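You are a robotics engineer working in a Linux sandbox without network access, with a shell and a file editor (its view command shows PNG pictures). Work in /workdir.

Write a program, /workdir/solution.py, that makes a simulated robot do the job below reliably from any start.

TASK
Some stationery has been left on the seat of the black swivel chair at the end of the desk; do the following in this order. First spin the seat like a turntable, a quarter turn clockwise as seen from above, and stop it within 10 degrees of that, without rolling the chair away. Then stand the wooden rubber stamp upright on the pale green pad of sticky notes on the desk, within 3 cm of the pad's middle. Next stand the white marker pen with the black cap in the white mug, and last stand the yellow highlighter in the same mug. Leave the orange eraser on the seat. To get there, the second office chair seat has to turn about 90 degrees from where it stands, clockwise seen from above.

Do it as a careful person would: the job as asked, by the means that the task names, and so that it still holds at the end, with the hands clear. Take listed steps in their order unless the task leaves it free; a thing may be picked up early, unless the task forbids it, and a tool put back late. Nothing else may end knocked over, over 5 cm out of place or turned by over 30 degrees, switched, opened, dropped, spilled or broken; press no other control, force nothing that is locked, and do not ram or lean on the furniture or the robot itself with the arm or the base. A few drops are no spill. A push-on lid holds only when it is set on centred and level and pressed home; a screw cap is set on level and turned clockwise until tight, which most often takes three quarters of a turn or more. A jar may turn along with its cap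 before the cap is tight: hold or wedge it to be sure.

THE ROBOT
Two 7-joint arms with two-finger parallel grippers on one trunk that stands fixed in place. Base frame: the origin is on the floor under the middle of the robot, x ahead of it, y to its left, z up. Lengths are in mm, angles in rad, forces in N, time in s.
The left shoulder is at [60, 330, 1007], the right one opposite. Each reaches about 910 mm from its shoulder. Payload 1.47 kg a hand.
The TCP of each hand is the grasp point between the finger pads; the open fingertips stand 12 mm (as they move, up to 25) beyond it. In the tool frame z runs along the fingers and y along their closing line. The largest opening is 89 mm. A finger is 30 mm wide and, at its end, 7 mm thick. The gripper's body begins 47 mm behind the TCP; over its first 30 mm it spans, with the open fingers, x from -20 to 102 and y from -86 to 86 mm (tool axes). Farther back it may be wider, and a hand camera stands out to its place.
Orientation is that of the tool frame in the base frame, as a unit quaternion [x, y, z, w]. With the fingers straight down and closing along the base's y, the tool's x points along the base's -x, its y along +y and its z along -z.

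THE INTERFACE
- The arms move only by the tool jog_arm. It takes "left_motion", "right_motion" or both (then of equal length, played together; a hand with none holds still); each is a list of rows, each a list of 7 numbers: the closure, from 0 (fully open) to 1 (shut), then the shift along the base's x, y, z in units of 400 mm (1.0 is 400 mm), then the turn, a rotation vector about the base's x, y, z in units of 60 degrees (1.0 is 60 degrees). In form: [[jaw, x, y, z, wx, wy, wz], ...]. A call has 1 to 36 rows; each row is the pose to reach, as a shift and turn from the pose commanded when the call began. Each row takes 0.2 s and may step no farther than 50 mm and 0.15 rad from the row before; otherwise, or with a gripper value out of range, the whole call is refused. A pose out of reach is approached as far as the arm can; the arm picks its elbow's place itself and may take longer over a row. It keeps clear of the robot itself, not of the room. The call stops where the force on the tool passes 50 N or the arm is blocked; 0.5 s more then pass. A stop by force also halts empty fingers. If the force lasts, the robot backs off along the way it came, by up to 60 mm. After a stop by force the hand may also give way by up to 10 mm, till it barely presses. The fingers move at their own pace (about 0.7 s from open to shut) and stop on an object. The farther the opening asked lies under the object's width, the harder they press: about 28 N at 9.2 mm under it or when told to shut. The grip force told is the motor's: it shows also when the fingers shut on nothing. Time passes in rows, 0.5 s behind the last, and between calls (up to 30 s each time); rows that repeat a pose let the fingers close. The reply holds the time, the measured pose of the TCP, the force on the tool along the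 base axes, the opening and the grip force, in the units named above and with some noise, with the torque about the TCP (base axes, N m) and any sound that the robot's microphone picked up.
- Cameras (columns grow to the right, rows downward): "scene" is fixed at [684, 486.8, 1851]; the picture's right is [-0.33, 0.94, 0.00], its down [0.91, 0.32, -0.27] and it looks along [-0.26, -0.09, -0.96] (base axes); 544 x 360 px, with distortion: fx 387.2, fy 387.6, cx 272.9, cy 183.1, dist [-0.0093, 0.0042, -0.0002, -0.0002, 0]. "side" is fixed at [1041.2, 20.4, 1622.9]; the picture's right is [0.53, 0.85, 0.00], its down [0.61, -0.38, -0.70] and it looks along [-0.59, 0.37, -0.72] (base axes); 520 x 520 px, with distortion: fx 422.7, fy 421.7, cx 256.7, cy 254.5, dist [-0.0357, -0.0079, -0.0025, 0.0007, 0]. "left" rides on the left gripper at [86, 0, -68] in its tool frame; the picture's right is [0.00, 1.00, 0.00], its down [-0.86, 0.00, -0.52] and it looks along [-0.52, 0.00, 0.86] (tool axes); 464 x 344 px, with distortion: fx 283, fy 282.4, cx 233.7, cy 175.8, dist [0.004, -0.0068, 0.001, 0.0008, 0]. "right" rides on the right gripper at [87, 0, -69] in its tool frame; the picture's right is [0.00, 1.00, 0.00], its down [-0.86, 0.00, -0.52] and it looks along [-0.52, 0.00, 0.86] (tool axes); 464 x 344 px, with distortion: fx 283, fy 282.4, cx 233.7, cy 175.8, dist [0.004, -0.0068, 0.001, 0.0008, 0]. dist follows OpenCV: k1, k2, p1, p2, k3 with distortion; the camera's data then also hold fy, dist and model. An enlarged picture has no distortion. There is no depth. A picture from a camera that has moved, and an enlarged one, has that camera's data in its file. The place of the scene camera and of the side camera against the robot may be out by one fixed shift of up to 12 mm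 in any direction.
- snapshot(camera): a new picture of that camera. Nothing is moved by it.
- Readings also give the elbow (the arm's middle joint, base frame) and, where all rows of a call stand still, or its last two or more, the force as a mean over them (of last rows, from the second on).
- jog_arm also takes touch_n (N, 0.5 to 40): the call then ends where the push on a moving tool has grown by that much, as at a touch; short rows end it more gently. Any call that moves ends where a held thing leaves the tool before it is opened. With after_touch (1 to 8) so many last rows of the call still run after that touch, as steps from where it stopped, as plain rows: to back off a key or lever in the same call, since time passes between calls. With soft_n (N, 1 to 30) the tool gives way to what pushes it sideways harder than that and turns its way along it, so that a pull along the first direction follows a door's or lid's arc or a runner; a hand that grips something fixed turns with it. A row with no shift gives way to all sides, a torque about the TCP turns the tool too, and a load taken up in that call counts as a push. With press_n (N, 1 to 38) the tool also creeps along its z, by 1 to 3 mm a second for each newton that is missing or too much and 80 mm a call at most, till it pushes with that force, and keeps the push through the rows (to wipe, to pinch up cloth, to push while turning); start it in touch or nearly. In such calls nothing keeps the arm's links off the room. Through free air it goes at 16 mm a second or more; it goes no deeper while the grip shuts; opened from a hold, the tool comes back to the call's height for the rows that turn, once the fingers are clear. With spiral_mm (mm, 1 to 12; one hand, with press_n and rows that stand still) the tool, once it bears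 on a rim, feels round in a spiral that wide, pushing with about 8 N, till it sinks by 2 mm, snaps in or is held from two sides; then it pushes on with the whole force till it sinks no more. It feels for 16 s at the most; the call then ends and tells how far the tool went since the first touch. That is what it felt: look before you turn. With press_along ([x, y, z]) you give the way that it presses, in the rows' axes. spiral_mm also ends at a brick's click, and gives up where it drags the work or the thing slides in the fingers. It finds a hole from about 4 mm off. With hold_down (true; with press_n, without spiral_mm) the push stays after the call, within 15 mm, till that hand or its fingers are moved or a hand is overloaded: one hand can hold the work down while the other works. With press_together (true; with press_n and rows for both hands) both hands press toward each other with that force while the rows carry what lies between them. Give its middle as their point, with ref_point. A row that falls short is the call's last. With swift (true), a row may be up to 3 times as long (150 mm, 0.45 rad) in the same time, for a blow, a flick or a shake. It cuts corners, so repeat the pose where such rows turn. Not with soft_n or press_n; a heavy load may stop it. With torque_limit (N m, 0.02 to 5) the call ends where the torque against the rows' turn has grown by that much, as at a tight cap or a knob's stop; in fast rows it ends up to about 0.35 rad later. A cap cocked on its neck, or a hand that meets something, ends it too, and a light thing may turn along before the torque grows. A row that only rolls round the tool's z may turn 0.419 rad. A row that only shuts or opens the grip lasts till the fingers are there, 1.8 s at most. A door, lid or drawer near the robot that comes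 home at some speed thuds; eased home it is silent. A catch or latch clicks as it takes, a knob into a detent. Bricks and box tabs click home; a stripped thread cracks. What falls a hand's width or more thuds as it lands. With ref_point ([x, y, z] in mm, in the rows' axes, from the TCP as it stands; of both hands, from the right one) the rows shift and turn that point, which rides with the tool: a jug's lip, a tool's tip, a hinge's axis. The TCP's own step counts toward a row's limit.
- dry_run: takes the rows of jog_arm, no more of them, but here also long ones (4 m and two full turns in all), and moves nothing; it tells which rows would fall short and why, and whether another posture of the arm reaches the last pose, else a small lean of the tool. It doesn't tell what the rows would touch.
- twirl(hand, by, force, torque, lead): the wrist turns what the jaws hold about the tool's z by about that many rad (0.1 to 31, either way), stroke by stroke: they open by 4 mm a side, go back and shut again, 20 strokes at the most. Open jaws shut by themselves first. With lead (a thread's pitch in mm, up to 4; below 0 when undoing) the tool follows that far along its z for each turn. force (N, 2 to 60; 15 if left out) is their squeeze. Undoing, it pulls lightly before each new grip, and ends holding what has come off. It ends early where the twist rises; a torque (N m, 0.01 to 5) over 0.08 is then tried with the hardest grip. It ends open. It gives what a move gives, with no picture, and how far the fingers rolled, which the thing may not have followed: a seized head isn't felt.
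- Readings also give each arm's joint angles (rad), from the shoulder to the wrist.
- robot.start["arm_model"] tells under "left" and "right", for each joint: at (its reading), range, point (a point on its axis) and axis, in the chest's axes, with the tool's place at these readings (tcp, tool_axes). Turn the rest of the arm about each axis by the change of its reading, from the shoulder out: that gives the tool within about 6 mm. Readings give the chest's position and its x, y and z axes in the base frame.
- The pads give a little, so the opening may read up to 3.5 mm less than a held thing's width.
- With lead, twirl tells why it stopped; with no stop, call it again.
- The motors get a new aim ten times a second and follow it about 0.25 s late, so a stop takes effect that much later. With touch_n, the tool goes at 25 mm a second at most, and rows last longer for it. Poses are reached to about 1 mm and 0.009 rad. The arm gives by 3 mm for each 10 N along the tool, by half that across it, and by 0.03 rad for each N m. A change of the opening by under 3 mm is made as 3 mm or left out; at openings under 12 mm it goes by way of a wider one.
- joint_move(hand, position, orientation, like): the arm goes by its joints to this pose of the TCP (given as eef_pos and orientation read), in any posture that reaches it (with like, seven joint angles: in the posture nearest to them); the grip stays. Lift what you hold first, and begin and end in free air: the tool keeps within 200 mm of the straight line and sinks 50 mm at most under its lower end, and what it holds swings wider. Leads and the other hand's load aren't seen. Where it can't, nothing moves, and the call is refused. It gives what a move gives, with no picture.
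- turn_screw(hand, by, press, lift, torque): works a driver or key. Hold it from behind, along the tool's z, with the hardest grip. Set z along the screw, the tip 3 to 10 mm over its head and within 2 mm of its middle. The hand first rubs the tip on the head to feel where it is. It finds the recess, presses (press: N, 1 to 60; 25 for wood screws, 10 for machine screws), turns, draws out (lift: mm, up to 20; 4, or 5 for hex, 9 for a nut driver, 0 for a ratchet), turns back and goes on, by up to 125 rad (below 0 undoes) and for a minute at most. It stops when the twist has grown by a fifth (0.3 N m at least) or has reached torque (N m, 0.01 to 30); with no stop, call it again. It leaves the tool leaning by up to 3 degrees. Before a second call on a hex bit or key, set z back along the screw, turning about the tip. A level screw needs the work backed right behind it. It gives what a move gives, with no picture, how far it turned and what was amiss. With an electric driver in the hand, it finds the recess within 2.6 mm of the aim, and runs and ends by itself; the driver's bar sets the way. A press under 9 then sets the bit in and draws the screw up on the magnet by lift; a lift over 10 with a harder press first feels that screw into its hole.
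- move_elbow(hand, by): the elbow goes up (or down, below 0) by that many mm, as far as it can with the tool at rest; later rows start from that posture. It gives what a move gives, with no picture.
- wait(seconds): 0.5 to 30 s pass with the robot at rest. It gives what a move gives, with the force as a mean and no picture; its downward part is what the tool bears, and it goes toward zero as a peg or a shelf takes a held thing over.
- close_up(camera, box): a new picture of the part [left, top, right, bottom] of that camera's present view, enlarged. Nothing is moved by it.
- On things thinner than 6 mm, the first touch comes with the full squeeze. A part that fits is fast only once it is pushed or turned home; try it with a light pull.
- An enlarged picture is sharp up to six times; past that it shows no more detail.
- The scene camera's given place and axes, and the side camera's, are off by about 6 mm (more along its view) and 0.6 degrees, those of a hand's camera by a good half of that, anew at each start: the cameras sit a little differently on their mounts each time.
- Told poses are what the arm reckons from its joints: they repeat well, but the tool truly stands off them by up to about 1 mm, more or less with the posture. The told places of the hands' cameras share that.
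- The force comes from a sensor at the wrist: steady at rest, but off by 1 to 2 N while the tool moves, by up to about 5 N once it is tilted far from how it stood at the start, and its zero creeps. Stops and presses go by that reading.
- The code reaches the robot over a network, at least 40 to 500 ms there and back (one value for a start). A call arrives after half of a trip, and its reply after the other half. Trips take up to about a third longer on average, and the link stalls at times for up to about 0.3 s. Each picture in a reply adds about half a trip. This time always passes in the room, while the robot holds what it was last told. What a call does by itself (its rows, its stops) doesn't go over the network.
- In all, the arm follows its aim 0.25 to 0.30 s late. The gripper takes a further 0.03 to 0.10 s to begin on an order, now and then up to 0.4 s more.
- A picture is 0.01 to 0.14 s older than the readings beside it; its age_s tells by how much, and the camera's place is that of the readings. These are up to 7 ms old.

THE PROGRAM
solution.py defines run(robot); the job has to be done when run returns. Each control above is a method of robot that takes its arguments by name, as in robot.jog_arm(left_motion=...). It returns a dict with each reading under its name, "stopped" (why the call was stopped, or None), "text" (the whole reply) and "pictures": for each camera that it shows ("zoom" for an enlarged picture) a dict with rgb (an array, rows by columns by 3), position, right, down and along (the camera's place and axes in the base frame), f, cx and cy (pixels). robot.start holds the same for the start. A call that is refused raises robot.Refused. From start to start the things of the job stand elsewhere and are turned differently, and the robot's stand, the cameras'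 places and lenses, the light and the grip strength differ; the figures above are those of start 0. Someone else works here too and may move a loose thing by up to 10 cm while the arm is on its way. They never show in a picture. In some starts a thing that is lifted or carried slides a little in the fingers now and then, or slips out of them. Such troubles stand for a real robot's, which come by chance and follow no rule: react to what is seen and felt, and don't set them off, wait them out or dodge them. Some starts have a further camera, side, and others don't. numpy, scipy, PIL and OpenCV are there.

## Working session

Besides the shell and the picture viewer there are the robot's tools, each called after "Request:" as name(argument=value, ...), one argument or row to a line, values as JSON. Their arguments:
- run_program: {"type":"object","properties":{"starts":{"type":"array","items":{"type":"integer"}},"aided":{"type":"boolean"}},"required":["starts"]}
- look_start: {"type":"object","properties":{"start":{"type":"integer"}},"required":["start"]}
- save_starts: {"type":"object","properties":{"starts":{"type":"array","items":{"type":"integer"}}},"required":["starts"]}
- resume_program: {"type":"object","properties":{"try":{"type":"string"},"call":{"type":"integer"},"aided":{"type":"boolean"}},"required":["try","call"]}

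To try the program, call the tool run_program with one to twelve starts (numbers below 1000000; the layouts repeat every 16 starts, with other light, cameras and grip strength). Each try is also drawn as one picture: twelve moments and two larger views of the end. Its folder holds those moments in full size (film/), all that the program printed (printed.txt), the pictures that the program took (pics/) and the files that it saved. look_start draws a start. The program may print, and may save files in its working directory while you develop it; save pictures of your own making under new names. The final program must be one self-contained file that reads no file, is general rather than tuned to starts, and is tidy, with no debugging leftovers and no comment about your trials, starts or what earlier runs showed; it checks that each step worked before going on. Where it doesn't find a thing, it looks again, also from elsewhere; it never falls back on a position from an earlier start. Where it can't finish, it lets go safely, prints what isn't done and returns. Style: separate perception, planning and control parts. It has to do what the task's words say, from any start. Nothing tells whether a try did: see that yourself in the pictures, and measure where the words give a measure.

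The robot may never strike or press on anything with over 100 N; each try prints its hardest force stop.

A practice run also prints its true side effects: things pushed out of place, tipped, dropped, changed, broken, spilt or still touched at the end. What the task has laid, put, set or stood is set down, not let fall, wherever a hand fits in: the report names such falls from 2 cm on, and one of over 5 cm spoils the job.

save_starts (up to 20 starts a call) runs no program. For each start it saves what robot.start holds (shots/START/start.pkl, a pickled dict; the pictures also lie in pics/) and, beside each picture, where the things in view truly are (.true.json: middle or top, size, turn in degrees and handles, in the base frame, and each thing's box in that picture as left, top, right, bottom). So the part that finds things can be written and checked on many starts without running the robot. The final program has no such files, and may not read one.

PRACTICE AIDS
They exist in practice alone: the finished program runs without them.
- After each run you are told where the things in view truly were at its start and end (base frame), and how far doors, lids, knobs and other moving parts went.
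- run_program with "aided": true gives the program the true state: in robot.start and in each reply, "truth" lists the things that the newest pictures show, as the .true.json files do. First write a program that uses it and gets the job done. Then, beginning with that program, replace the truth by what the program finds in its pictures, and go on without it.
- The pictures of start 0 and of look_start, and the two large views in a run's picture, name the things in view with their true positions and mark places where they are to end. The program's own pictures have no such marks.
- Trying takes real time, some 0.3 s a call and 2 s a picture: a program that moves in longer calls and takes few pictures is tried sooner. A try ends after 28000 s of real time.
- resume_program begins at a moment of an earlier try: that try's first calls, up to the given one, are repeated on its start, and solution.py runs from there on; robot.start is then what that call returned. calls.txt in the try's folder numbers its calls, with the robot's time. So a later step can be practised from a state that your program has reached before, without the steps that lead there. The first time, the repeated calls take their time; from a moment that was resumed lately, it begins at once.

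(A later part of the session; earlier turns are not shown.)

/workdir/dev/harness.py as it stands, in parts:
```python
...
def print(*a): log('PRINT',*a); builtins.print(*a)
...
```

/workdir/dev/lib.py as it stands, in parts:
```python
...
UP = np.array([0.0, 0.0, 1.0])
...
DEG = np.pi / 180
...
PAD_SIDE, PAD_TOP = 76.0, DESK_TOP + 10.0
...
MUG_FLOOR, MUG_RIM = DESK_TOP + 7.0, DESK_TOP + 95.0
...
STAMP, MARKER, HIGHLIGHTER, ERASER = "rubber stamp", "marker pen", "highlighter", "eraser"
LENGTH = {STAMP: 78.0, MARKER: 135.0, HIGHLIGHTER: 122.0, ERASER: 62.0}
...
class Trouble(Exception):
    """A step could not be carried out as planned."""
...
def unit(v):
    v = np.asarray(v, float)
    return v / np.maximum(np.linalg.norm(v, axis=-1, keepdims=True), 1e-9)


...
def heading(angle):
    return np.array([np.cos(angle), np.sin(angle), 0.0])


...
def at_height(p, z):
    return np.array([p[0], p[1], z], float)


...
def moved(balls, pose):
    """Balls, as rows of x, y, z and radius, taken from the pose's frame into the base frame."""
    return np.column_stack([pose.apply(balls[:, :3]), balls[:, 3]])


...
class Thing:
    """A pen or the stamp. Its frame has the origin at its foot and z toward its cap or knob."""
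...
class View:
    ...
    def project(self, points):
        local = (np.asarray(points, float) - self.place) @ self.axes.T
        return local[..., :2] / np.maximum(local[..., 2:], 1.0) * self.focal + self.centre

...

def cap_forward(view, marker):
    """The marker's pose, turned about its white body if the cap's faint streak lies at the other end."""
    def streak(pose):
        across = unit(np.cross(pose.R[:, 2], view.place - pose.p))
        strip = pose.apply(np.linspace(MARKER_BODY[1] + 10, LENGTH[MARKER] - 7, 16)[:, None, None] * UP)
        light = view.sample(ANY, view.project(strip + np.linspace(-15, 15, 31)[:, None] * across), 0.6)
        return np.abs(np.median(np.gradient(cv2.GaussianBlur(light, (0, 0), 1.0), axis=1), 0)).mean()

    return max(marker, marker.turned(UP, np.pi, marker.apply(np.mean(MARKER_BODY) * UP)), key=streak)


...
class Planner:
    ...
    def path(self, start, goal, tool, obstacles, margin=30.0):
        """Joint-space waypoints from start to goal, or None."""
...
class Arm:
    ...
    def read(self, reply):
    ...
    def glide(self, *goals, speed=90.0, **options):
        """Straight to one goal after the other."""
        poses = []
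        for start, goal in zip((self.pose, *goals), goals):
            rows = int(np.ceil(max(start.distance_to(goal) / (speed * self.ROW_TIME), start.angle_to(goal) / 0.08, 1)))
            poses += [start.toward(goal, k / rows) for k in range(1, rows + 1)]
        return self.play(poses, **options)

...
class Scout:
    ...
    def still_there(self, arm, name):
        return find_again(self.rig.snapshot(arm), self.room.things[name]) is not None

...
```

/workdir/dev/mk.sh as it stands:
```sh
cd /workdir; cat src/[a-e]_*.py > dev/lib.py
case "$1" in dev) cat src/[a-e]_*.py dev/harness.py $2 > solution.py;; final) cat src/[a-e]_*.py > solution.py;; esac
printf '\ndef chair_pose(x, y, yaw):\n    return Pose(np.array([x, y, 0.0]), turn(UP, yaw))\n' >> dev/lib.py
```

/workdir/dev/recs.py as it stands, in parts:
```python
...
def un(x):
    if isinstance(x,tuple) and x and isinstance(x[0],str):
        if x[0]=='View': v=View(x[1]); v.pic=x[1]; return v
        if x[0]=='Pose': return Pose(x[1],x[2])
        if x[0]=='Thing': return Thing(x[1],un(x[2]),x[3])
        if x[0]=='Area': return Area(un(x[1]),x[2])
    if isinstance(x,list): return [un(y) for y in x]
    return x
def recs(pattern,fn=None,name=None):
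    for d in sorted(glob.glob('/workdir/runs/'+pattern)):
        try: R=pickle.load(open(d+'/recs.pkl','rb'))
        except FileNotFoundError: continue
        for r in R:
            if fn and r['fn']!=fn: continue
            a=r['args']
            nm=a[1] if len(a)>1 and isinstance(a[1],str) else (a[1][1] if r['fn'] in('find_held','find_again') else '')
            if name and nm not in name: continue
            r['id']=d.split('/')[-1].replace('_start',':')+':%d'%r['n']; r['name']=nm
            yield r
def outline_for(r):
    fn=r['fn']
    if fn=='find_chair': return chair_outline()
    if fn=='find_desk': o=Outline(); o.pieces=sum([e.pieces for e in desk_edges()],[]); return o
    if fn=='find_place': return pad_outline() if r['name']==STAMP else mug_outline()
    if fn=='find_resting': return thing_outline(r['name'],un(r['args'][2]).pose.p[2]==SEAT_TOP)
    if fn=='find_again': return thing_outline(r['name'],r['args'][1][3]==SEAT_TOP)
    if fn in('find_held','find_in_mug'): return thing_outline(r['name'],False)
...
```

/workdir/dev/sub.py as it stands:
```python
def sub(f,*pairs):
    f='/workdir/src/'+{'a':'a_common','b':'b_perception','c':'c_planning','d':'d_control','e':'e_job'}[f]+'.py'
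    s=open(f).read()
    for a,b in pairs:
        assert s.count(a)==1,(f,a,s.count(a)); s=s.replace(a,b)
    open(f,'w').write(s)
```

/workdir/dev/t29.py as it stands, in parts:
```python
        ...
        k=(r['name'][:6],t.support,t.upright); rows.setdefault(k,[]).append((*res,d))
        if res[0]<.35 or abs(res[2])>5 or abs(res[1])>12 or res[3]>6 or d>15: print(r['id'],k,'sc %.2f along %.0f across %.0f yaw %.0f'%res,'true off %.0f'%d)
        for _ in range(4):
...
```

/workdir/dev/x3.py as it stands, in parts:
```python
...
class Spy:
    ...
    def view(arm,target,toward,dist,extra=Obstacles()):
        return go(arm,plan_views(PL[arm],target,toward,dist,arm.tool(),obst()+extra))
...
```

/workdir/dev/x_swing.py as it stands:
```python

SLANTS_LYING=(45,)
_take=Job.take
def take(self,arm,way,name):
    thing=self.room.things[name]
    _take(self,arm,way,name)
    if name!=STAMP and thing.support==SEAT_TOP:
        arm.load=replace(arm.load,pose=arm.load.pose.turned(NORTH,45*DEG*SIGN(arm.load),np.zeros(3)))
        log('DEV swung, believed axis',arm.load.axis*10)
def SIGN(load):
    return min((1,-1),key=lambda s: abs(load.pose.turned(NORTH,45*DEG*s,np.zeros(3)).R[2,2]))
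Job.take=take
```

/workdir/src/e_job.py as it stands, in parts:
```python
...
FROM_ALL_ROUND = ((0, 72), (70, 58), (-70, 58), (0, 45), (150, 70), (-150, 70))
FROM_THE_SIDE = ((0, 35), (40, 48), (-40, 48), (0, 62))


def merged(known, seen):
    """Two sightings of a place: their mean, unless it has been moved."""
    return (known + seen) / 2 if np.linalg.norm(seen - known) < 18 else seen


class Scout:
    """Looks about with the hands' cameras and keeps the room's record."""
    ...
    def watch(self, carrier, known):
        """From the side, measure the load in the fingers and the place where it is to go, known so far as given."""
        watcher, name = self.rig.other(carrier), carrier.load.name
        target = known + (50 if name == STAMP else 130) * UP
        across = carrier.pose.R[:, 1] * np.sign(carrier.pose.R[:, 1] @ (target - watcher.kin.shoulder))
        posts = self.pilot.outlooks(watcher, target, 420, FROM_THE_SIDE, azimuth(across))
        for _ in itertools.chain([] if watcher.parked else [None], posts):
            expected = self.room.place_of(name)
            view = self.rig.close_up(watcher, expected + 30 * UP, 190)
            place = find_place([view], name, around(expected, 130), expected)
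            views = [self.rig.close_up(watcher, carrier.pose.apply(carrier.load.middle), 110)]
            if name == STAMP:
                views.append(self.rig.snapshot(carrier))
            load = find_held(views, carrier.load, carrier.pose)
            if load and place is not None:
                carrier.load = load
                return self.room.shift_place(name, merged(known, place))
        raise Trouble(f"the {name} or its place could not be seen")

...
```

Request:
run_program(
  starts=[378,379,382,386],
  aided=true,
)

```text
start 378: the program ran to its end; ended at 389 s after 239 calls; force stops 0; side effects: none; picture: runs/033_start378/film.png
truly, at the start (base frame, mm): second office chair seat middle [500.0, 550.0, 591.0], turned to 90.0 degrees (shut 0.0, open 90.0); rubber stamp middle [379.0, 425.0, 505.0], turned -90.0 degrees; sticky notes middle [337.0, -120.0, 755.0], turned 126.0 degrees; marker pen middle [475.0, 411.0, 475.0], turned -40.0 degrees; mug middle [509.0, -107.0, 797.0], turned 98.0 degrees; highlighter middle [683.0, 357.0, 474.0], turned -63.0 degrees
truly, at the end (base frame, mm): second office chair seat middle [600.0, 447.0, 591.0], turned to -1.8 degrees (shut 0.0, open 90.0); rubber stamp middle [332.0, -132.0, 799.0], turned -132.0 degrees; sticky notes middle [337.0, -120.0, 755.0], turned 126.0 degrees; marker pen middle [513.0, -156.0, 825.0], turned -44.0 degrees; mug middle [507.0, -115.0, 797.0], turned 101.0 degrees; highlighter middle [401.0, 270.0, 474.0], turned -155.0 degrees
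truly, parts that move: second office chair seat turns from 0 (shut) to 90 (open) degrees: 90 at the start, -1.8 to 90.5 on the way, -1.8 at the end
Setback: the highlighter has been moved.
Setback: the highlighter has been moved.
Setback: the highlighter has been moved.
Setback: the highlighter has been moved.
Setback: the highlighter has been moved.
Setback: the highlighter has been moved.
Setback: the highlighter has been moved.
Setback: the highlighter has been moved.
Stopped, as moving the highlighter failed 8 times. Not done: highlighter.

start 379: the program ran to its end; ended at 333 s after 194 calls; force stops 0; side effects: none; picture: runs/033_start379/film.png
truly, at the start (base frame, mm): second office chair seat middle [500.0, 500.0, 591.0], turned to 90.0 degrees (shut 0.0, open 90.0); rubber stamp middle [473.0, 234.0, 505.0], turned -90.0 degrees; sticky notes middle [486.0, -230.0, 755.0], turned -174.0 degrees; marker pen middle [410.0, 306.0, 475.0], turned 84.0 degrees; mug middle [670.0, -65.0, 797.0], turned 22.0 degrees; highlighter middle [329.0, 344.0, 474.0], turned -126.0 degrees
truly, at the end (base frame, mm): second office chair seat middle [600.0, 403.0, 591.0], turned to 1.5 degrees (shut 0.0, open 90.0); rubber stamp middle [483.0, -232.0, 799.0], turned -141.0 degrees; sticky notes middle [486.0, -230.0, 755.0], turned -174.0 degrees; marker pen middle [671.0, -82.0, 824.0], turned 158.0 degrees; mug middle [670.0, -65.0, 797.0], turned 22.0 degrees; highlighter middle [662.0, -66.0, 818.0], turned -51.0 degrees
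truly, parts that move: second office chair seat turns from 0 (shut) to 90 (open) degrees: 90 at the start, 1.5 to 90.4 on the way, 1.5 at the end
Done: the seat is turned, the stamp stands on the pad and both pens stand in the mug.

start 382: the program ran to its end; ended at 282 s after 170 calls; force stops 0; side effects: none; picture: runs/033_start382/film.png
truly, at the start (base frame, mm): second office chair seat middle [600.0, 350.0, 591.0], turned to 90.0 degrees (shut 0.0, open 90.0); rubber stamp middle [643.0, 325.0, 505.0], turned -90.0 degrees; sticky notes middle [457.0, -397.0, 755.0], turned -10.0 degrees; marker pen middle [508.0, 63.0, 475.0], turned 40.0 degrees; mug middle [496.0, -280.0, 797.0], turned 13.0 degrees; highlighter middle [786.0, 102.0, 474.0], turned 5.0 degrees
truly, at the end (base frame, mm): second office chair seat middle [700.0, 249.0, 591.0], turned to -0.4 degrees (shut 0.0, open 90.0); rubber stamp middle [459.0, -398.0, 799.0], turned 158.0 degrees; sticky notes middle [457.0, -397.0, 755.0], turned -10.0 degrees; marker pen middle [492.0, -298.0, 824.0], turned -52.0 degrees; mug middle [496.0, -281.0, 797.0], turned 13.0 degrees; highlighter middle [485.0, -278.0, 813.0], turned 170.0 degrees
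truly, parts that move: second office chair seat turns from 0 (shut) to 90 (open) degrees: 90 at the start, -0.4 to 90.2 on the way, -0.4 at the end
Done: the seat is turned, the stamp stands on the pad and both pens stand in the mug.

start 386: the program ran to its end; ended at 414 s after 238 calls; force stops 0; side effects: none; picture: runs/033_start386/film.png
truly, at the start (base frame, mm): second office chair seat middle [600.0, 350.0, 591.0], turned to 90.0 degrees (shut 0.0, open 90.0); rubber stamp middle [579.0, 221.0, 505.0], turned -90.0 degrees; sticky notes middle [475.0, -328.0, 755.0], turned 158.0 degrees; marker pen middle [484.0, 215.0, 475.0], turned -114.0 degrees; mug middle [728.0, -208.0, 797.0], turned -79.0 degrees; highlighter middle [742.0, 115.0, 474.0], turned 19.0 degrees
truly, at the end (base frame, mm): second office chair seat middle [700.0, 249.0, 591.0], turned to -0.5 degrees (shut 0.0, open 90.0); rubber stamp middle [475.0, -331.0, 799.0], turned -129.0 degrees; sticky notes middle [475.0, -328.0, 755.0], turned 158.0 degrees; marker pen middle [743.0, -192.0, 823.0], turned 1.0 degrees; mug middle [728.0, -208.0, 797.0], turned -79.0 degrees; highlighter middle [725.0, -181.0, 813.0], turned -151.0 degrees
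truly, parts that move: second office chair seat turns from 0 (shut) to 90 (open) degrees: 90 at the start, -0.5 to 90 on the way, -0.5 at the end
Setback: the left arm has no room for it.
Setback: the left arm fell short.
Setback: the left arm has no room for it.
Done: the seat is turned, the stamp stands on the pad and both pens stand in the mug.
```

```bash
cd /workdir; grep 'held\|feel\|again\|way \|DEV\|PRINT\|lay_down\|place mar' runs/033_start378/log.txt | sed -n 9,30p | cut -c1-150; echo; grep 'held\|feel\|way \|DEV\|PRINT\|lay_down\|STOP' runs/033_start386/log.txt | sed -n 7,40p | cut -c1-150; python3 dev/recs.py '033_start378' find_again all 0.7 4
```

```text
 62  112s   feel True [ 0.3 -0.9 14.2] [-0.1  0.   0. ]
 79  139s   way left Grasp(by_foot=False, slant=45, closing=0.0, roll=0.0, opening=42.0) cost 5.2
 81  142s    again  0.60 [ -5.  -15.2   0. ] tilt 0 true 0
 82  145s   feel False [ 0.5 -0.   0.8] [0.3 0.1 0.5]
 84  148s DEV swung, believed axis [10. -0.  0.]
 98  166s    place marker pen 0.79 [-8.1 -8.2]
 99  166s    held  0.68 est [ 0.2 -0.1 -6.2] guess [-16.3  33.3 -12.1] tilt est 69 guess 77 true 110
111  181s    place marker pen 0.72 [ -9.  -17.2]
112  181s    held  0.79 est [-1.1  1.2 -5.7] guess [-3.3  1.5 -5.4] tilt est 77 guess 77 true 77
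114  183s    place marker pen 0.70 [ -8.6 -16.2]
115  183s    held  0.80 est [-1.3 -0.1 -6.2] guess [-0.9  0.8 -5.4] tilt est 77 guess 77 true 77
118  194s   feel True [ 1.1 -0.4 25.3] [0.2 0.8 0.2]
126  204s    place marker pen 0.74 [6.1 2.7]
136  221s   way left Grasp(by_foot=True, slant=45, closing=0.0, roll=0.0, opening=42.0) cost 4.8
138  225s    again  0.17 None
139  227s PRINT Setback: the highlighter has been moved.
149  243s   way left Grasp(by_foot=True, slant=45, closing=0.3141592653589793, roll=0.0, opening=42.0) cost 9.2
151  246s    again  0.31 None
152  248s PRINT Setback: the highlighter has been moved.
162  263s   way left Grasp(by_foot=True, slant=45, closing=0.0, roll=0.0, opening=42.0) cost 11.5
164  267s    again  0.19 None
165  269s PRINT Setback: the highlighter has been moved.

 74  141s   way left Grasp(by_foot=False, slant=45, closing=0.0, roll=0.0, opening=42.0) cost 13.8
 77  148s   feel False [-0.8 -0.1 -0.4] [ 0.2 -0.5 -0.2]
 79  151s DEV swung, believed axis [10. -0.  0.]
 90  165s    held  0.61 est [-1.   2.3 -2. ] guess [-31.5  24.  -30.6] tilt est 56 guess 77 true 122
 91  167s PRINT Setback: the left arm has no room for it.
 91  167s lay_down left
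102  187s   feel True [-0.4  0.1 17.7] [ 0.1 -0.1 -0.1]
104  190s PRINT Setback: the left arm fell short.
114  205s   way right Grasp(by_foot=False, slant=45, closing=-0.3141592653589793, roll=0.0, opening=42.0) cost 7.3
117  211s   feel False [0.3 1.  0.4] [-0.7 -0.4  0.3]
128  227s    held  0.67 est [ 2.2 -3.   1.3] guess [0.5 4.1 7.5] tilt est 76 guess 77 true 77
131  230s    held  0.71 est [ 1.5 -0.7  2.2] guess [ 2.1 -2.   2. ] tilt est 77 guess 77 true 77
134  241s   feel True [ 0.6  0.4 31. ] [ 0.3 -0.4  1. ]
151  268s   way left Grasp(by_foot=True, slant=45, closing=0.0, roll=0.0, opening=42.0) cost 13.8
154  274s   feel False [-0.5  0.2 -0.7] [ 0.  -0.2 -0.4]
156  277s DEV swung, believed axis [-10.   0.  -0.]
166  289s    held  0.57 est [-1.   0.6 -0.5] guess [-30.5  22.7 -32.5] tilt est 56 guess 80 true 125
167  291s PRINT Setback: the left arm has no room for it.
167  291s lay_down left
177  310s   feel True [-0.7 -0.8 13.4] [ 0.  -0.2  0. ]
191  334s   way right Grasp(by_foot=True, slant=45, closing=-0.3141592653589793, roll=0.0, opening=42.0) cost 7.3
194  340s   feel False [-0.   0.6  0.3] [-0.5 -0.2  0. ]
206  359s    held  0.52 est [ 2.1 -2.5 -5.4] guess [-2.2  4.3  1.1] tilt est 80 guess 80 true 80
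209  363s    held  0.55 est [ 2.5 -0.4  3.1] guess [ 1.7 -2.9 -5.5] tilt est 79 guess 80 true 80
213  367s    held  0.51 est [ 2.7 -2.7 -5.6] guess [ 3.2 -1.1  2.4] tilt est 81 guess 80 true 81
216  369s    held  0.52 est [ 2.  -2.7 -5.2] guess [ 2.5 -2.3 -4.4] tilt est 80 guess 80 true 80
219  381s   feel True [ 1.3  0.  23.3] [-0.2  0.1 -0.1]
237  411s PRINT Done: the seat is turned, the stamp stands on the pad and both pens stand in the mug.Traceback (most recent call last):
  File "/workdir/dev/recs.py", line 53, in <module>
    mont(ims,'/tmp/a.png',int(sys.argv[5]) if len(sys.argv)>5 else 3,1.0,L)
    ~~~~^^^^^^^^^^^^^^^^^^^^^^^^^^^^^^^^^^^^^^^^^^^^^^^^^^^^^^^^^^^^^^^^^^^
  File "/workdir/my/mont.py", line 5, in mont
    h=max(i.shape[0] for i in ims);w=max(i.shape[1] for i in ims)
ValueError: max() iterable argument is empty
```

View /tmp/a.png

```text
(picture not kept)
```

```bash
cd /workdir; cat > dev/t32.py <<'E'
import sys; sys.path.insert(0,'dev')
from recs import *
ims=[]
for r in recs(sys.argv[1],'find_again'):
    if r['result'] is not None and len(sys.argv)<3: continue
    v,t=un(r['args']); a=np.ascontiguousarray(np.array(v.pic['rgb'])[...,::-1])
    for c,p in (((0,0,255),t.middle),((0,255,0),np.array(r['T'][t.name]['centre']))):
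        for s in (-.5,0,.5): cv2.circle(a,tuple(int(x) for x in v.project(p+s*LENGTH[t.name]*t.axis)),3,c,-1)
    cv2.putText(a,'%s %.2f'%(r['id'],r['score']),(4,16),0,0.5,(0,255,255),1); ims.append(cv2.resize(a,(348,258)))
    print(r['id'],t.middle-r['T'][t.name]['centre'],'along %.0f'%((t.middle-r['T'][t.name]['centre'])@t.axis))
cv2.imwrite('/tmp/a.png',np.hstack(ims[:4]))
E
python3 dev/t32.py '033_start378'
```

```text
033:378:138 [-2.1  8.4  0.5] along -2
033:378:151 [-5.2  5.   0.5] along 3
033:378:164 [-2.4  7.8  0.5] along -1
033:378:179 [-2.4  5.9  0.5] along -0
033:378:192 [-2.4  7.3  0.5] along -1
033:378:207 [-3.5  6.2  0.5] along 1
033:378:222 [-2.   5.8  0.5] along -1
033:378:235 [-2.3  7.9  0.5] along -1
```

View /tmp/a.png

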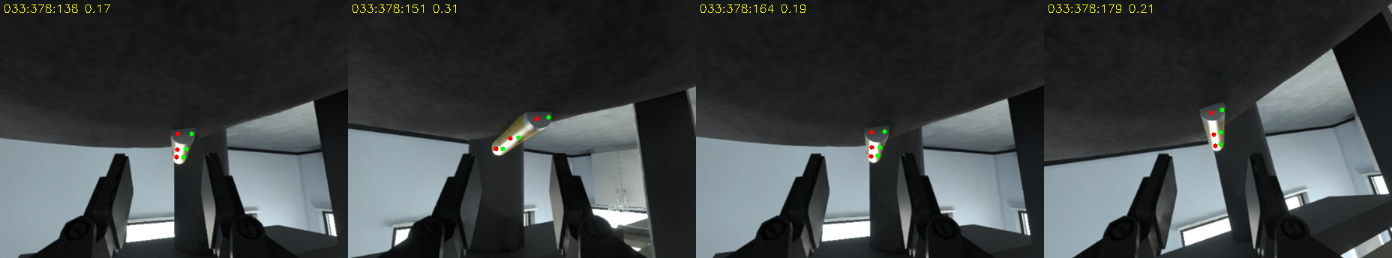

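```bash
cd /workdir; python3 - <<'E'
import sys; sys.path.insert(0,'dev')
from sub import sub
sub('e',
('''            if not self.scout.still_there(arm, name):
                raise Trouble(f"the {name} has been moved")
''','''            if not self.scout.still_there(arm, name):
                arm.glide(way.hover)  # from close by, a grazing view or glare may hide it
                if not self.scout.still_there(arm, name):
                    raise Trouble(f"the {name} has been moved")
                arm.glide(way.gate)
'''))
E
sh dev/mk.sh
cat > dev/t33.py <<'E'
import sys; sys.path.insert(0,'dev')
from recs import *
np.set_printoptions(precision=1)
def true_place(T,name):
    if name==STAMP: return at_height(T['sticky notes']['centre'],PAD_TOP)
    return at_height(np.array(T['mug']['centre'])-19*heading(T['mug']['yaw']*DEG),MUG_FLOOR)
rows=[]
for pat in sys.argv[1:]:
  R=list(recs(pat)); known=None; last=None
  for a,b in zip(R,R[1:]):
    if a['fn']=='find_place' and b['fn']=='find_held' and a['result'] is not None and b['result'] is not None:
        key=(a['id'].rsplit(':',1)[0],a['name']); args=un(a['args']); tp=true_place(a['T'],a['name'])
        if key==last: continue
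        last=key; v=args[0][0]; los=unit(at_height(tp-v.place,0)); acr=np.cross(UP,los); slope=np.arcsin(unit(v.place-tp)[2])/DEG
        k=np.array(args[3])-tp; s=np.array(a['result'])-tp
        if np.linalg.norm(k)>25: continue
        h=un(b['args']); t=Thing(b['name'],h[2]@un(b['result']).pose); he=t.middle-b['T'][b['name']]['centre']
        rows.append([[STAMP,MARKER,HIGHLIGHTER].index(a['name']),slope,k@los,k@acr,s@los,s@acr,he@los,he@acr,he[2],np.linalg.norm(v.place-tp)])
A=np.array(rows); rms=lambda x:np.sqrt((x**2).mean())
for n in range(3):
    X=A[A[:,0]==n]; print(n,len(X),'slope',np.percentile(X[:,1],[10,50,90]),'dist',np.median(X[:,9]).round())
    for nm,i in(('along',0),('across',1)):
        k,s,h=X[:,2+i],X[:,4+i],X[:,6+i]
        print('  ',nm,'mean k %.1f s %.1f h %.1f'%(k.mean(),s.mean(),h.mean()),'rms by weight of seen',np.array([rms((1-w)*k+w*s-h) for w in (0,.25,.5,.75,1)]),'max',np.array([np.abs((1-w)*k+w*s-h).max() for w in (0,.25,.5,.75,1)]))
    print('   corr(along seen, held z) %.2f'%np.corrcoef(X[:,4],X[:,8])[0,1],'|s-k| pct',np.percentile(np.hypot(X[:,4]-X[:,2],X[:,5]-X[:,3]),[50,90,100]))
E
python3 dev/t33.py '025*' '026*' '028*' '029*' '03[023]*'
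```

```text
0 54 slope [23.7 25.1 40.2] dist 451.0
   along mean k -1.3 s -4.7 h -1.1 rms by weight of seen [3.7 4.2 5.4 6.8 8.4] max [ 8.8 12.1 15.5 18.9 22.3]
   across mean k 1.1 s -0.7 h -0.6 rms by weight of seen [4.7 3.6 2.5 1.8 1.8] max [10.9  8.6  6.2  5.4  5.7]
   corr(along seen, held z) 0.76 |s-k| pct [ 6.7 14.9 18.4]
1 51 slope [46.4 46.9 47.5] dist 509.0
   along mean k -2.3 s -2.2 h -0.5 rms by weight of seen [4.8 4.7 5.  5.8 6.7] max [13.3 13.6 13.9 14.1 14.8]
   across mean k 1.3 s -0.6 h -0.5 rms by weight of seen [4.6 3.6 2.6 1.7 1.3] max [9.5 7.5 5.6 3.9 3.9]
   corr(along seen, held z) 0.81 |s-k| pct [ 5.7 10.8 16.8]
2 50 slope [46.7 47.  48.5] dist 508.0
   along mean k -1.6 s -1.4 h 0.5 rms by weight of seen [3.5 3.5 3.9 4.5 5.2] max [ 7.4  6.7  7.4  8.8 11.3]
   across mean k -1.0 s -0.9 h -0.5 rms by weight of seen [2.9 2.3 1.6 1.2 1.2] max [10.6  8.3  5.9  3.6  3.3]
   corr(along seen, held z) 0.61 |s-k| pct [ 3.8  8.2 12. ]
```

```bash
cd /workdir; python3 - <<'E'
import sys; sys.path.insert(0,'dev')
from sub import sub
sub('e',
('''def merged(known, seen):
    """Two sightings of a place: their mean, unless it has been moved."""
    return (known + seen) / 2 if np.linalg.norm(seen - known) < 18 else seen


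''','''
'''),
('merged(known, place))\n        raise','merged(known, place, view))\n        raise'),
('merged(known, place))\n            seen','merged(known, place, view))\n            seen'))
s=open('src/e_job.py').read().replace('(0, 62))\n\n\n\nclass','(0, 62))\n\n\nclass'); open('src/e_job.py','w').write(s)
sub('b',
('''def cap_forward(view, marker):''','''def merged(known, seen, view):
    """A place after a new sighting. Unless it has been moved, a flat view counts little along its line of sight."""
    sight, change = unit(seen - view.place), seen - known
    if np.linalg.norm(change) > 22:
        return seen
    ahead = unit(at_height(sight, 0))
    along = change @ ahead * ahead
    return known + 0.75 * (change - along) + 0.5 * sight[2] ** 2 * along


def cap_forward(view, marker):'''))
E
sed -n 1,14p src/e_job.py; grep -n merged src/*.py; sh dev/mk.sh dev dev/x_swing.py; python3 -c "import solution"
```

```text
# ======================================================================================
# The job
# ======================================================================================

FROM_ALL_ROUND = ((0, 72), (70, 58), (-70, 58), (0, 45), (150, 70), (-150, 70))
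FROM_THE_SIDE = ((0, 35), (40, 48), (-40, 48), (0, 62))


class Scout:
    """Looks about with the hands' cameras and keeps the room's record."""

    def __init__(self, pilot):
src/b_perception.py:337:def merged(known, seen, view):
src/e_job.py:119:                return self.room.shift_place(name, merged(known, place, view))
src/e_job.py:132:            room.shift_place(name, merged(known, place, view))
```

Request:
run_program(
  starts=[378,380],
  aided=true,
)

```text
start 378: the program ran to its end; ended at 319 s after 199 calls; force stops 0; side effects: none; picture: runs/034_start378/film.png
truly, at the start (base frame, mm): second office chair seat middle [500.0, 550.0, 591.0], turned to 90.0 degrees (shut 0.0, open 90.0); rubber stamp middle [379.0, 425.0, 505.0], turned -90.0 degrees; sticky notes middle [337.0, -120.0, 755.0], turned 126.0 degrees; marker pen middle [475.0, 411.0, 475.0], turned -40.0 degrees; mug middle [509.0, -107.0, 797.0], turned 98.0 degrees; highlighter middle [683.0, 357.0, 474.0], turned -63.0 degrees
truly, at the end (base frame, mm): second office chair seat middle [600.0, 447.0, 591.0], turned to -1.8 degrees (shut 0.0, open 90.0); rubber stamp middle [335.0, -127.0, 799.0], turned -130.0 degrees; sticky notes middle [337.0, -120.0, 755.0], turned 126.0 degrees; marker pen middle [511.0, -159.0, 825.0], turned -90.0 degrees; mug middle [509.0, -116.0, 797.0], turned 99.0 degrees; highlighter middle [521.0, -141.0, 815.0], turned 121.0 degrees
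truly, parts that move: second office chair seat turns from 0 (shut) to 90 (open) degrees: 90 at the start, -1.8 to 90.3 on the way, -1.8 at the end
Done: the seat is turned, the stamp stands on the pad and both pens stand in the mug.

start 380: the program ran to its end; ended at 294 s after 180 calls; force stops 0; side effects: none; picture: runs/034_start380/film.png
truly, at the start (base frame, mm): second office chair seat middle [500.0, 550.0, 591.0], turned to 90.0 degrees (shut 0.0, open 90.0); rubber stamp middle [559.0, 291.0, 505.0], turned -90.0 degrees; sticky notes middle [350.0, -227.0, 755.0], turned 71.0 degrees; marker pen middle [337.0, 471.0, 475.0], turned 98.0 degrees; mug middle [550.0, -148.0, 797.0], turned -109.0 degrees; highlighter middle [676.0, 335.0, 474.0], turned 91.0 degrees
truly, at the end (base frame, mm): second office chair seat middle [600.0, 450.0, 591.0], turned to -0.1 degrees (shut 0.0, open 90.0); rubber stamp middle [356.0, -236.0, 799.0], turned -132.0 degrees; sticky notes middle [350.0, -227.0, 755.0], turned 71.0 degrees; marker pen middle [570.0, -145.0, 824.0], turned 141.0 degrees; mug middle [550.0, -148.0, 797.0], turned -109.0 degrees; highlighter middle [574.0, -127.0, 817.0], turned -38.0 degrees
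truly, parts that move: second office chair seat turns from 0 (shut) to 90 (open) degrees: 90 at the start, -0.1 to 90 on the way, -0.1 at the end
Done: the seat is turned, the stamp stands on the pad and both pens stand in the mug.
```

```bash
cd /workdir; python3 - <<'E'
import sys; sys.path.insert(0,'dev')
from recs import *
last=None
for r in recs('034_start378'):
    m=r['T'].get('mug',{}).get('centre'); 
    if m!=last: print(r['id'],r['fn'],m,r['T'].get('marker pen',{}).get('centre')); last=m
E
grep 'held\|feel\|way \|DEV\|place mar\|release\| at ' runs/034_start378/log.txt | awk '$1<6 || $1>=84 && $1<=130' | cut -c1-150
```

```text
034:378:0 find_desk [509.0, -107.0, 797.0] [475.0, 411.0, 475.0]
034:378:94 find_place [508.0, -112.0, 797.0] [527.0, -169.0, 984.0]
034:378:125 find_place [509.0, -116.0, 797.0] [511.0, -159.0, 825.0]
  2    4s   at left [ 330.  560. 1248.] cost 0.1
  3    6s   at right [ 352. -166. 1237.] cost 5.7
  4    6s    place marker pen 0.74 [-8.1  0.6]
  5   12s   at right [ 330. -560. 1248.] cost 0.1
 91  166s   at left [ 507. -132. 1035.] cost 2.0
 93  169s   at right [ 365. -317. 1104.] cost 1.4
 94  169s    place marker pen 0.81 [-7.1 -6.4]
 95  169s    held  0.68 est [ 0.2 -0.7 -5.8] guess [-16.5  32.1 -11.5] tilt est 69 guess 77 true 110
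 98  174s   at right [ 330. -560. 1248.] cost 0.0
 99  176s REFUSED joint_move left [ 199.2 -331.4 1125.6] it found no way there; nothing moved from [-0.16, 0.94, 1.54, 2.15, 0.25, -0.51, -1.08] like 
100  177s REFUSED joint_move left [ 199.2 -331.4 1125.6] it found no way there; nothing moved from [-0.03, 0.88, 1.55, 2.1, 0.27, -0.42, -1.03] like [
101  178s REFUSED joint_move left [ 199.2 -331.4 1125.6] it found no way there; nothing moved from [0.04, 0.82, 1.52, 2.08, 0.2, -0.37, -0.91] like [0
102  179s REFUSED joint_move left [ 199.2 -331.4 1125.6] it found no way there; nothing moved from [0.08, 0.81, 1.52, 2.07, 0.21, -0.36, -0.89] like [
106  184s   at left [ 515. -137. 1044.] cost 1.4
109  187s   at right [ 400. -394. 1031.] cost 1.8
110  187s    place marker pen 0.72 [ -8.5 -16.8]
111  187s    held  0.79 est [-1.2  0.3 -5.6] guess [-3.1  1.7 -5.2] tilt est 77 guess 77 true 77
113  190s    place marker pen 0.66 [ -8.6 -17.4]
114  190s    held  0.80 est [-1.   0.4 -6.5] guess [-1.2  0.3 -5.4] tilt est 77 guess 77 true 77
117  200s   feel True [ 0.7 -0.6 25.1] [-0.2  0.8  0.5]
117  200s release left
123  209s   at right [ 330. -560. 1248.] cost 0.0
124  210s   at left [ 417.  -55. 1059.] cost 0.0
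125  210s    place marker pen 0.75 [6.5 2.4]
127  215s   at left [405. 372. 944.] cost 0.8
```

```bash
cd /workdir; sh dev/mk.sh final; python3 -c "import solution"; awk 'length>120' solution.py | wc -l; grep -n '#' solution.py | grep -v '# ====' | cut -c1-150; grep -n 'open(\|pickle\|truth\|import ' solution.py; md5sum solution.py; cp solution.py my/final_v2.py
```

```text
0
16:# Shapes and geometry
23:# The chair in its own frame: origin on the floor under the swivel, y toward the backrest.
34:DESK_TOP, DESK_END = 750.0, 480.0  # its end reaches so far from the corner by the chair
43:MARKER_BODY = (7.0, 86.0)  # its white part, from the foot
210:# Perception
213:# Tones, from a pixel's log brightness and its log ratios of red to green and green to blue.
214:# An edge of a thing shows as a step of about 1 or more in its tone. ANY is a step either way.
359:ASKEW = unit([0.83, 0.51, 0.23])  # parallel to none of the outlines' steps
503:# What the arms can work on lies in front of the robot: a chair to its left, a desk's corner about its middle.
648:# Planning
687:        self.limits[[1, 5], 0] = -0.95, -1.3  # the elbow stays in front, and the hand isn't bent far back
890:    OWN_LINKS = 3  # the balls nearest the shoulder, which may lie beside the arm's own post
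1044:# A grasp's slant is the angle between the fingers and the thing's way down once it stands:
1045:# 0 is from straight above, 90 from the side with the camera on top, -90 with the camera below.
1053:RELAY_COST = 10.0  # of laying a thing on the desk and taking it anew
1054:SUNK = 12.0  # the planner's allowance for fingers and loads that come down to a support on purpose
1078:            # Fingers that are slanted or askew meet the thing with their corners, so they grip farther in.
1244:# Control
1256:        self.load = None  # the Thing in the fingers, with its pose in the tool frame
1365:        self.last_seen_at = None  # where the thing that is being moved last lay or left the fingers
1447:# The job
1601:        self.failures = []  # tool poses at which a grasp or a setting down went wrong
1651:                relief = np.clip(0.12 * (arm.force - at_rest) @ outward, -3, 3) * outward  # so the chair isn't dragged
1699:                arm.glide(way.hover)  # from close by, a grazing view or glare may hide it
6:import itertools
7:from contextlib import contextmanager
8:from dataclasses import dataclass, field, replace
10:import cv2
11:import numpy as np
12:from scipy.spatial import cKDTree
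13:from scipy.spatial.transform import Rotation
e1254a9a98897bbe4b3a643d950c80d3  solution.py
```

Request:
run_program(
  starts=[515,516,517,518,519,520,521,522,523,524,525,526],
)

```text
start 515: the program ran to its end; ended at 310 s after 167 calls; force stops 0; side effects: none; picture: runs/035_start515/film.png
truly, at the start (base frame, mm): second office chair seat middle [500.0, 550.0, 591.0], turned to 90.0 degrees (shut 0.0, open 90.0); rubber stamp middle [535.0, 432.0, 505.0], turned -90.0 degrees; sticky notes middle [315.0, 19.0, 755.0], turned 73.0 degrees; marker pen middle [415.0, 391.0, 475.0], turned -121.0 degrees; mug middle [429.0, -157.0, 797.0], turned -106.0 degrees; highlighter middle [303.0, 397.0, 474.0], turned 121.0 degrees
truly, at the end (base frame, mm): second office chair seat middle [600.0, 449.0, 591.0], turned to -0.6 degrees (shut 0.0, open 90.0); rubber stamp middle [311.0, 20.0, 799.0], turned -101.0 degrees; sticky notes middle [315.0, 19.0, 755.0], turned 73.0 degrees; marker pen middle [438.0, -159.0, 824.0], turned -67.0 degrees; mug middle [429.0, -157.0, 797.0], turned -106.0 degrees; highlighter middle [432.0, -141.0, 817.0], turned 113.0 degrees
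truly, parts that move: second office chair seat turns from 0 (shut) to 90 (open) degrees: 90 at the start, -0.6 to 90 on the way, -0.6 at the end
Done: the seat is turned, the stamp stands on the pad and both pens stand in the mug.

start 516: the program ran to its end; ended at 342 s after 197 calls; force stops 0; side effects: none; picture: runs/035_start516/film.png
truly, at the start (base frame, mm): second office chair seat middle [500.0, 500.0, 591.0], turned to 90.0 degrees (shut 0.0, open 90.0); rubber stamp middle [441.0, 278.0, 505.0], turned -90.0 degrees; sticky notes middle [364.0, -304.0, 755.0], turned 5.0 degrees; marker pen middle [618.0, 438.0, 475.0], turned -17.0 degrees; mug middle [602.0, -219.0, 797.0], turned 79.0 degrees; highlighter middle [524.0, 254.0, 474.0], turned 64.0 degrees
truly, at the end (base frame, mm): second office chair seat middle [600.0, 401.0, 591.0], turned to 1.0 degrees (shut 0.0, open 90.0); rubber stamp middle [363.0, -306.0, 799.0], turned -131.0 degrees; sticky notes middle [364.0, -304.0, 755.0], turned 5.0 degrees; marker pen middle [612.0, -251.0, 824.0], turned 136.0 degrees; mug middle [602.0, -219.0, 797.0], turned 79.0 degrees; highlighter middle [592.0, -242.0, 813.0], turned -80.0 degrees
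truly, parts that move: second office chair seat turns from 0 (shut) to 90 (open) degrees: 90 at the start, 0.9 to 90.5 on the way, 1 at the end
Done: the seat is turned, the stamp stands on the pad and both pens stand in the mug.

start 517: the program ran to its end; ended at 288 s after 154 calls; force stops 0; side effects: none; picture: runs/035_start517/film.png
truly, at the start (base frame, mm): second office chair seat middle [500.0, 550.0, 591.0], turned to 90.0 degrees (shut 0.0, open 90.0); rubber stamp middle [668.0, 436.0, 505.0], turned -90.0 degrees; sticky notes middle [389.0, -74.0, 755.0], turned -6.0 degrees; marker pen middle [384.0, 581.0, 475.0], turned -25.0 degrees; mug middle [569.0, -73.0, 797.0], turned -67.0 degrees; highlighter middle [622.0, 375.0, 474.0], turned -88.0 degrees
truly, at the end (base frame, mm): second office chair seat middle [600.0, 451.0, 591.0], turned to 0.3 degrees (shut 0.0, open 90.0); rubber stamp middle [391.0, -73.0, 799.0], turned -80.0 degrees; sticky notes middle [389.0, -74.0, 755.0], turned -6.0 degrees; marker pen middle [575.0, -70.0, 823.0], turned -41.0 degrees; mug middle [569.0, -73.0, 797.0], turned -67.0 degrees; highlighter middle [555.0, -64.0, 813.0], turned -75.0 degrees
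truly, parts that move: second office chair seat turns from 0 (shut) to 90 (open) degrees: 90 at the start, 0.3 to 90.1 on the way, 0.3 at the end
Done: the seat is turned, the stamp stands on the pad and both pens stand in the mug.

start 518: the program ran to its end; ended at 305 s after 159 calls; force stops 0; side effects: none; picture: runs/035_start518/film.png
truly, at the start (base frame, mm): second office chair seat middle [500.0, 550.0, 591.0], turned to 90.0 degrees (shut 0.0, open 90.0); rubber stamp middle [698.0, 457.0, 505.0], turned -90.0 degrees; sticky notes middle [389.0, -201.0, 755.0], turned -176.0 degrees; marker pen middle [535.0, 342.0, 475.0], turned 99.0 degrees; mug middle [582.0, -105.0, 797.0], turned 119.0 degrees; highlighter middle [649.0, 269.0, 474.0], turned 63.0 degrees
truly, at the end (base frame, mm): second office chair seat middle [600.0, 449.0, 591.0], turned to -0.7 degrees (shut 0.0, open 90.0); rubber stamp middle [388.0, -200.0, 799.0], turned -129.0 degrees; sticky notes middle [389.0, -201.0, 755.0], turned -176.0 degrees; marker pen middle [605.0, -134.0, 824.0], turned -30.0 degrees; mug middle [582.0, -105.0, 797.0], turned 119.0 degrees; highlighter middle [587.0, -127.0, 812.0], turned -73.0 degrees
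truly, parts that move: second office chair seat turns from 0 (shut) to 90 (open) degrees: 90 at the start, -0.7 to 90 on the way, -0.7 at the end
Done: the seat is turned, the stamp stands on the pad and both pens stand in the mug.

start 519: the program ran to its end; ended at 311 s after 154 calls; force stops 0; side effects: none; picture: runs/035_start519/film.png
truly, at the start (base frame, mm): second office chair seat middle [500.0, 550.0, 591.0], turned to 90.0 degrees (shut 0.0, open 90.0); rubber stamp middle [554.0, 315.0, 505.0], turned -90.0 degrees; sticky notes middle [360.0, -171.0, 755.0], turned 179.0 degrees; marker pen middle [385.0, 342.0, 475.0], turned 97.0 degrees; mug middle [482.0, 25.0, 797.0], turned 19.0 degrees; highlighter middle [620.0, 498.0, 474.0], turned 48.0 degrees
truly, at the end (base frame, mm): second office chair seat middle [601.0, 451.0, 591.0], turned to 0.7 degrees (shut 0.0, open 90.0); rubber stamp middle [363.0, -168.0, 799.0], turned -131.0 degrees; sticky notes middle [360.0, -171.0, 755.0], turned 179.0 degrees; marker pen middle [474.0, 1.0, 824.0], turned -61.0 degrees; mug middle [482.0, 25.0, 797.0], turned 19.0 degrees; highlighter middle [474.0, 22.0, 813.0], turned 141.0 degrees
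truly, parts that move: second office chair seat turns from 0 (shut) to 90 (open) degrees: 90 at the start, 0.7 to 90 on the way, 0.7 at the end
Done: the seat is turned, the stamp stands on the pad and both pens stand in the mug.

start 520: the program ran to its end; ended at 309 s after 172 calls; force stops 0; side effects: none; picture: runs/035_start520/film.png
truly, at the start (base frame, mm): second office chair seat middle [500.0, 550.0, 591.0], turned to 90.0 degrees (shut 0.0, open 90.0); rubber stamp middle [461.0, 361.0, 505.0], turned -90.0 degrees; sticky notes middle [424.0, -174.0, 755.0], turned -67.0 degrees; marker pen middle [369.0, 607.0, 475.0], turned 153.0 degrees; mug middle [575.0, -40.0, 797.0], turned -44.0 degrees; highlighter middle [368.0, 445.0, 474.0], turned -124.0 degrees
truly, at the end (base frame, mm): second office chair seat middle [600.0, 452.0, 591.0], turned to 1.3 degrees (shut 0.0, open 90.0); rubber stamp middle [425.0, -171.0, 799.0], turned -123.0 degrees; sticky notes middle [424.0, -174.0, 755.0], turned -67.0 degrees; marker pen middle [581.0, -33.0, 823.0], turned 144.0 degrees; mug middle [575.0, -40.0, 797.0], turned -44.0 degrees; highlighter middle [565.0, -19.0, 812.0], turned -161.0 degrees
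truly, parts that move: second office chair seat turns from 0 (shut) to 90 (open) degrees: 90 at the start, 1.3 to 90 on the way, 1.3 at the end
Done: the seat is turned, the stamp stands on the pad and both pens stand in the mug.

start 521: the program ran to its end; ended at 307 s after 163 calls; force stops 0; side effects: none; picture: runs/035_start521/film.png
truly, at the start (base frame, mm): second office chair seat middle [500.0, 550.0, 591.0], turned to 90.0 degrees (shut 0.0, open 90.0); rubber stamp middle [695.0, 552.0, 505.0], turned -90.0 degrees; sticky notes middle [551.0, -36.0, 755.0], turned -16.0 degrees; marker pen middle [363.0, 365.0, 475.0], turned -79.0 degrees; mug middle [427.0, -204.0, 797.0], turned -138.0 degrees; highlighter middle [431.0, 503.0, 474.0], turned -53.0 degrees
truly, at the end (base frame, mm): second office chair seat middle [600.0, 448.0, 591.0], turned to -1.2 degrees (shut 0.0, open 90.0); rubber stamp middle [551.0, -44.0, 799.0], turned -169.0 degrees; sticky notes middle [551.0, -36.0, 755.0], turned -16.0 degrees; marker pen middle [448.0, -207.0, 823.0], turned -64.0 degrees; mug middle [427.0, -204.0, 797.0], turned -138.0 degrees; highlighter middle [431.0, -210.0, 817.0], turned -65.0 degrees
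truly, parts that move: second office chair seat turns from 0 (shut) to 90 (open) degrees: 90 at the start, -1.2 to 90 on the way, -1.2 at the end
Done: the seat is turned, the stamp stands on the pad and both pens stand in the mug.

start 522: the program ran to its end; ended at 295 s after 155 calls; force stops 0; side effects: none; picture: runs/035_start522/film.png
truly, at the start (base frame, mm): second office chair seat middle [500.0, 550.0, 591.0], turned to 90.0 degrees (shut 0.0, open 90.0); rubber stamp middle [379.0, 425.0, 505.0], turned -90.0 degrees; sticky notes middle [337.0, -120.0, 755.0], turned 126.0 degrees; marker pen middle [475.0, 411.0, 475.0], turned -40.0 degrees; mug middle [509.0, -107.0, 797.0], turned 98.0 degrees; highlighter middle [683.0, 357.0, 474.0], turned -63.0 degrees
truly, at the end (base frame, mm): second office chair seat middle [600.0, 450.0, 591.0], turned to -0.2 degrees (shut 0.0, open 90.0); rubber stamp middle [337.0, -125.0, 799.0], turned -149.0 degrees; sticky notes middle [337.0, -120.0, 755.0], turned 126.0 degrees; marker pen middle [526.0, -137.0, 824.0], turned -21.0 degrees; mug middle [509.0, -107.0, 797.0], turned 98.0 degrees; highlighter middle [507.0, -133.0, 813.0], turned 114.0 degrees
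truly, parts that move: second office chair seat turns from 0 (shut) to 90 (open) degrees: 90 at the start, -0.2 to 90.1 on the way, -0.2 at the end
Done: the seat is turned, the stamp stands on the pad and both pens stand in the mug.

start 523: the program ran to its end; ended at 377 s after 159 calls; force stops 0; side effects: none; picture: runs/035_start523/film.png
truly, at the start (base frame, mm): second office chair seat middle [500.0, 500.0, 591.0], turned to 90.0 degrees (shut 0.0, open 90.0); rubber stamp middle [473.0, 234.0, 505.0], turned -90.0 degrees; sticky notes middle [486.0, -230.0, 755.0], turned -175.0 degrees; marker pen middle [410.0, 306.0, 475.0], turned 84.0 degrees; mug middle [670.0, -65.0, 797.0], turned 22.0 degrees; highlighter middle [329.0, 344.0, 474.0], turned -126.0 degrees
truly, at the end (base frame, mm): second office chair seat middle [600.0, 400.0, 591.0], turned to -0.0 degrees (shut 0.0, open 90.0); rubber stamp middle [489.0, -233.0, 799.0], turned -125.0 degrees; sticky notes middle [486.0, -230.0, 755.0], turned -175.0 degrees; marker pen middle [668.0, -82.0, 823.0], turned -30.0 degrees; mug middle [670.0, -65.0, 797.0], turned 22.0 degrees; highlighter middle [649.0, -82.0, 813.0], turned 130.0 degrees
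truly, parts that move: second office chair seat turns from 0 (shut) to 90 (open) degrees: 90 at the start, -0.1 to 90 on the way, -0 at the end
Done: the seat is turned, the stamp stands on the pad and both pens stand in the mug.

start 524: the program ran to its end; ended at 325 s after 160 calls; force stops 0; side effects: none; picture: runs/035_start524/film.png
truly, at the start (base frame, mm): second office chair seat middle [500.0, 550.0, 591.0], turned to 90.0 degrees (shut 0.0, open 90.0); rubber stamp middle [559.0, 291.0, 505.0], turned -90.0 degrees; sticky notes middle [350.0, -227.0, 755.0], turned 71.0 degrees; marker pen middle [337.0, 471.0, 475.0], turned 98.0 degrees; mug middle [550.0, -148.0, 797.0], turned -109.0 degrees; highlighter middle [676.0, 335.0, 474.0], turned 91.0 degrees
truly, at the end (base frame, mm): second office chair seat middle [600.0, 451.0, 591.0], turned to 0.7 degrees (shut 0.0, open 90.0); rubber stamp middle [350.0, -231.0, 799.0], turned -132.0 degrees; sticky notes middle [350.0, -227.0, 755.0], turned 71.0 degrees; marker pen middle [571.0, -145.0, 824.0], turned 144.0 degrees; mug middle [550.0, -148.0, 797.0], turned -109.0 degrees; highlighter middle [550.0, -140.0, 813.0], turned -64.0 degrees
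truly, parts that move: second office chair seat turns from 0 (shut) to 90 (open) degrees: 90 at the start, 0.7 to 90 on the way, 0.7 at the end
Done: the seat is turned, the stamp stands on the pad and both pens stand in the mug.

start 525: the program ran to its end; ended at 383 s after 200 calls; force stops 0; side effects: none; picture: runs/035_start525/film.png
truly, at the start (base frame, mm): second office chair seat middle [600.0, 350.0, 591.0], turned to 90.0 degrees (shut 0.0, open 90.0); rubber stamp middle [761.0, 248.0, 505.0], turned -90.0 degrees; sticky notes middle [462.0, -327.0, 755.0], turned -65.0 degrees; marker pen middle [547.0, 124.0, 475.0], turned -79.0 degrees; mug middle [634.0, -417.0, 797.0], turned 158.0 degrees; highlighter middle [702.0, 337.0, 474.0], turned 102.0 degrees
truly, at the end (base frame, mm): second office chair seat middle [700.0, 250.0, 591.0], turned to 0.2 degrees (shut 0.0, open 90.0); rubber stamp middle [455.0, -337.0, 799.0], turned -120.0 degrees; sticky notes middle [462.0, -327.0, 755.0], turned -65.0 degrees; marker pen middle [668.0, -432.0, 823.0], turned -17.0 degrees; mug middle [634.0, -417.0, 797.0], turned 158.0 degrees; highlighter middle [654.0, -416.0, 813.0], turned 13.0 degrees
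truly, parts that move: second office chair seat turns from 0 (shut) to 90 (open) degrees: 90 at the start, 0.2 to 90.6 on the way, 0.2 at the end
Setback: the highlighter slipped out of the fingers.
Done: the seat is turned, the stamp stands on the pad and both pens stand in the mug.

start 526: the program ran to its end; ended at 308 s after 156 calls; force stops 0; side effects: none; picture: runs/035_start526/film.png
truly, at the start (base frame, mm): second office chair seat middle [600.0, 350.0, 591.0], turned to 90.0 degrees (shut 0.0, open 90.0); rubber stamp middle [643.0, 325.0, 505.0], turned -90.0 degrees; sticky notes middle [457.0, -397.0, 755.0], turned -10.0 degrees; marker pen middle [508.0, 63.0, 475.0], turned 40.0 degrees; mug middle [496.0, -280.0, 797.0], turned 13.0 degrees; highlighter middle [786.0, 102.0, 474.0], turned 5.0 degrees
truly, at the end (base frame, mm): second office chair seat middle [700.0, 249.0, 591.0], turned to -0.7 degrees (shut 0.0, open 90.0); rubber stamp middle [458.0, -397.0, 799.0], turned 154.0 degrees; sticky notes middle [457.0, -397.0, 755.0], turned -10.0 degrees; marker pen middle [486.0, -303.0, 824.0], turned -56.0 degrees; mug middle [496.0, -280.0, 797.0], turned 13.0 degrees; highlighter middle [470.0, -290.0, 813.0], turned 95.0 degrees
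truly, parts that move: second office chair seat turns from 0 (shut) to 90 (open) degrees: 90 at the start, -0.7 to 90 on the way, -0.7 at the end
Done: the seat is turned, the stamp stands on the pad and both pens stand in the mug.
```

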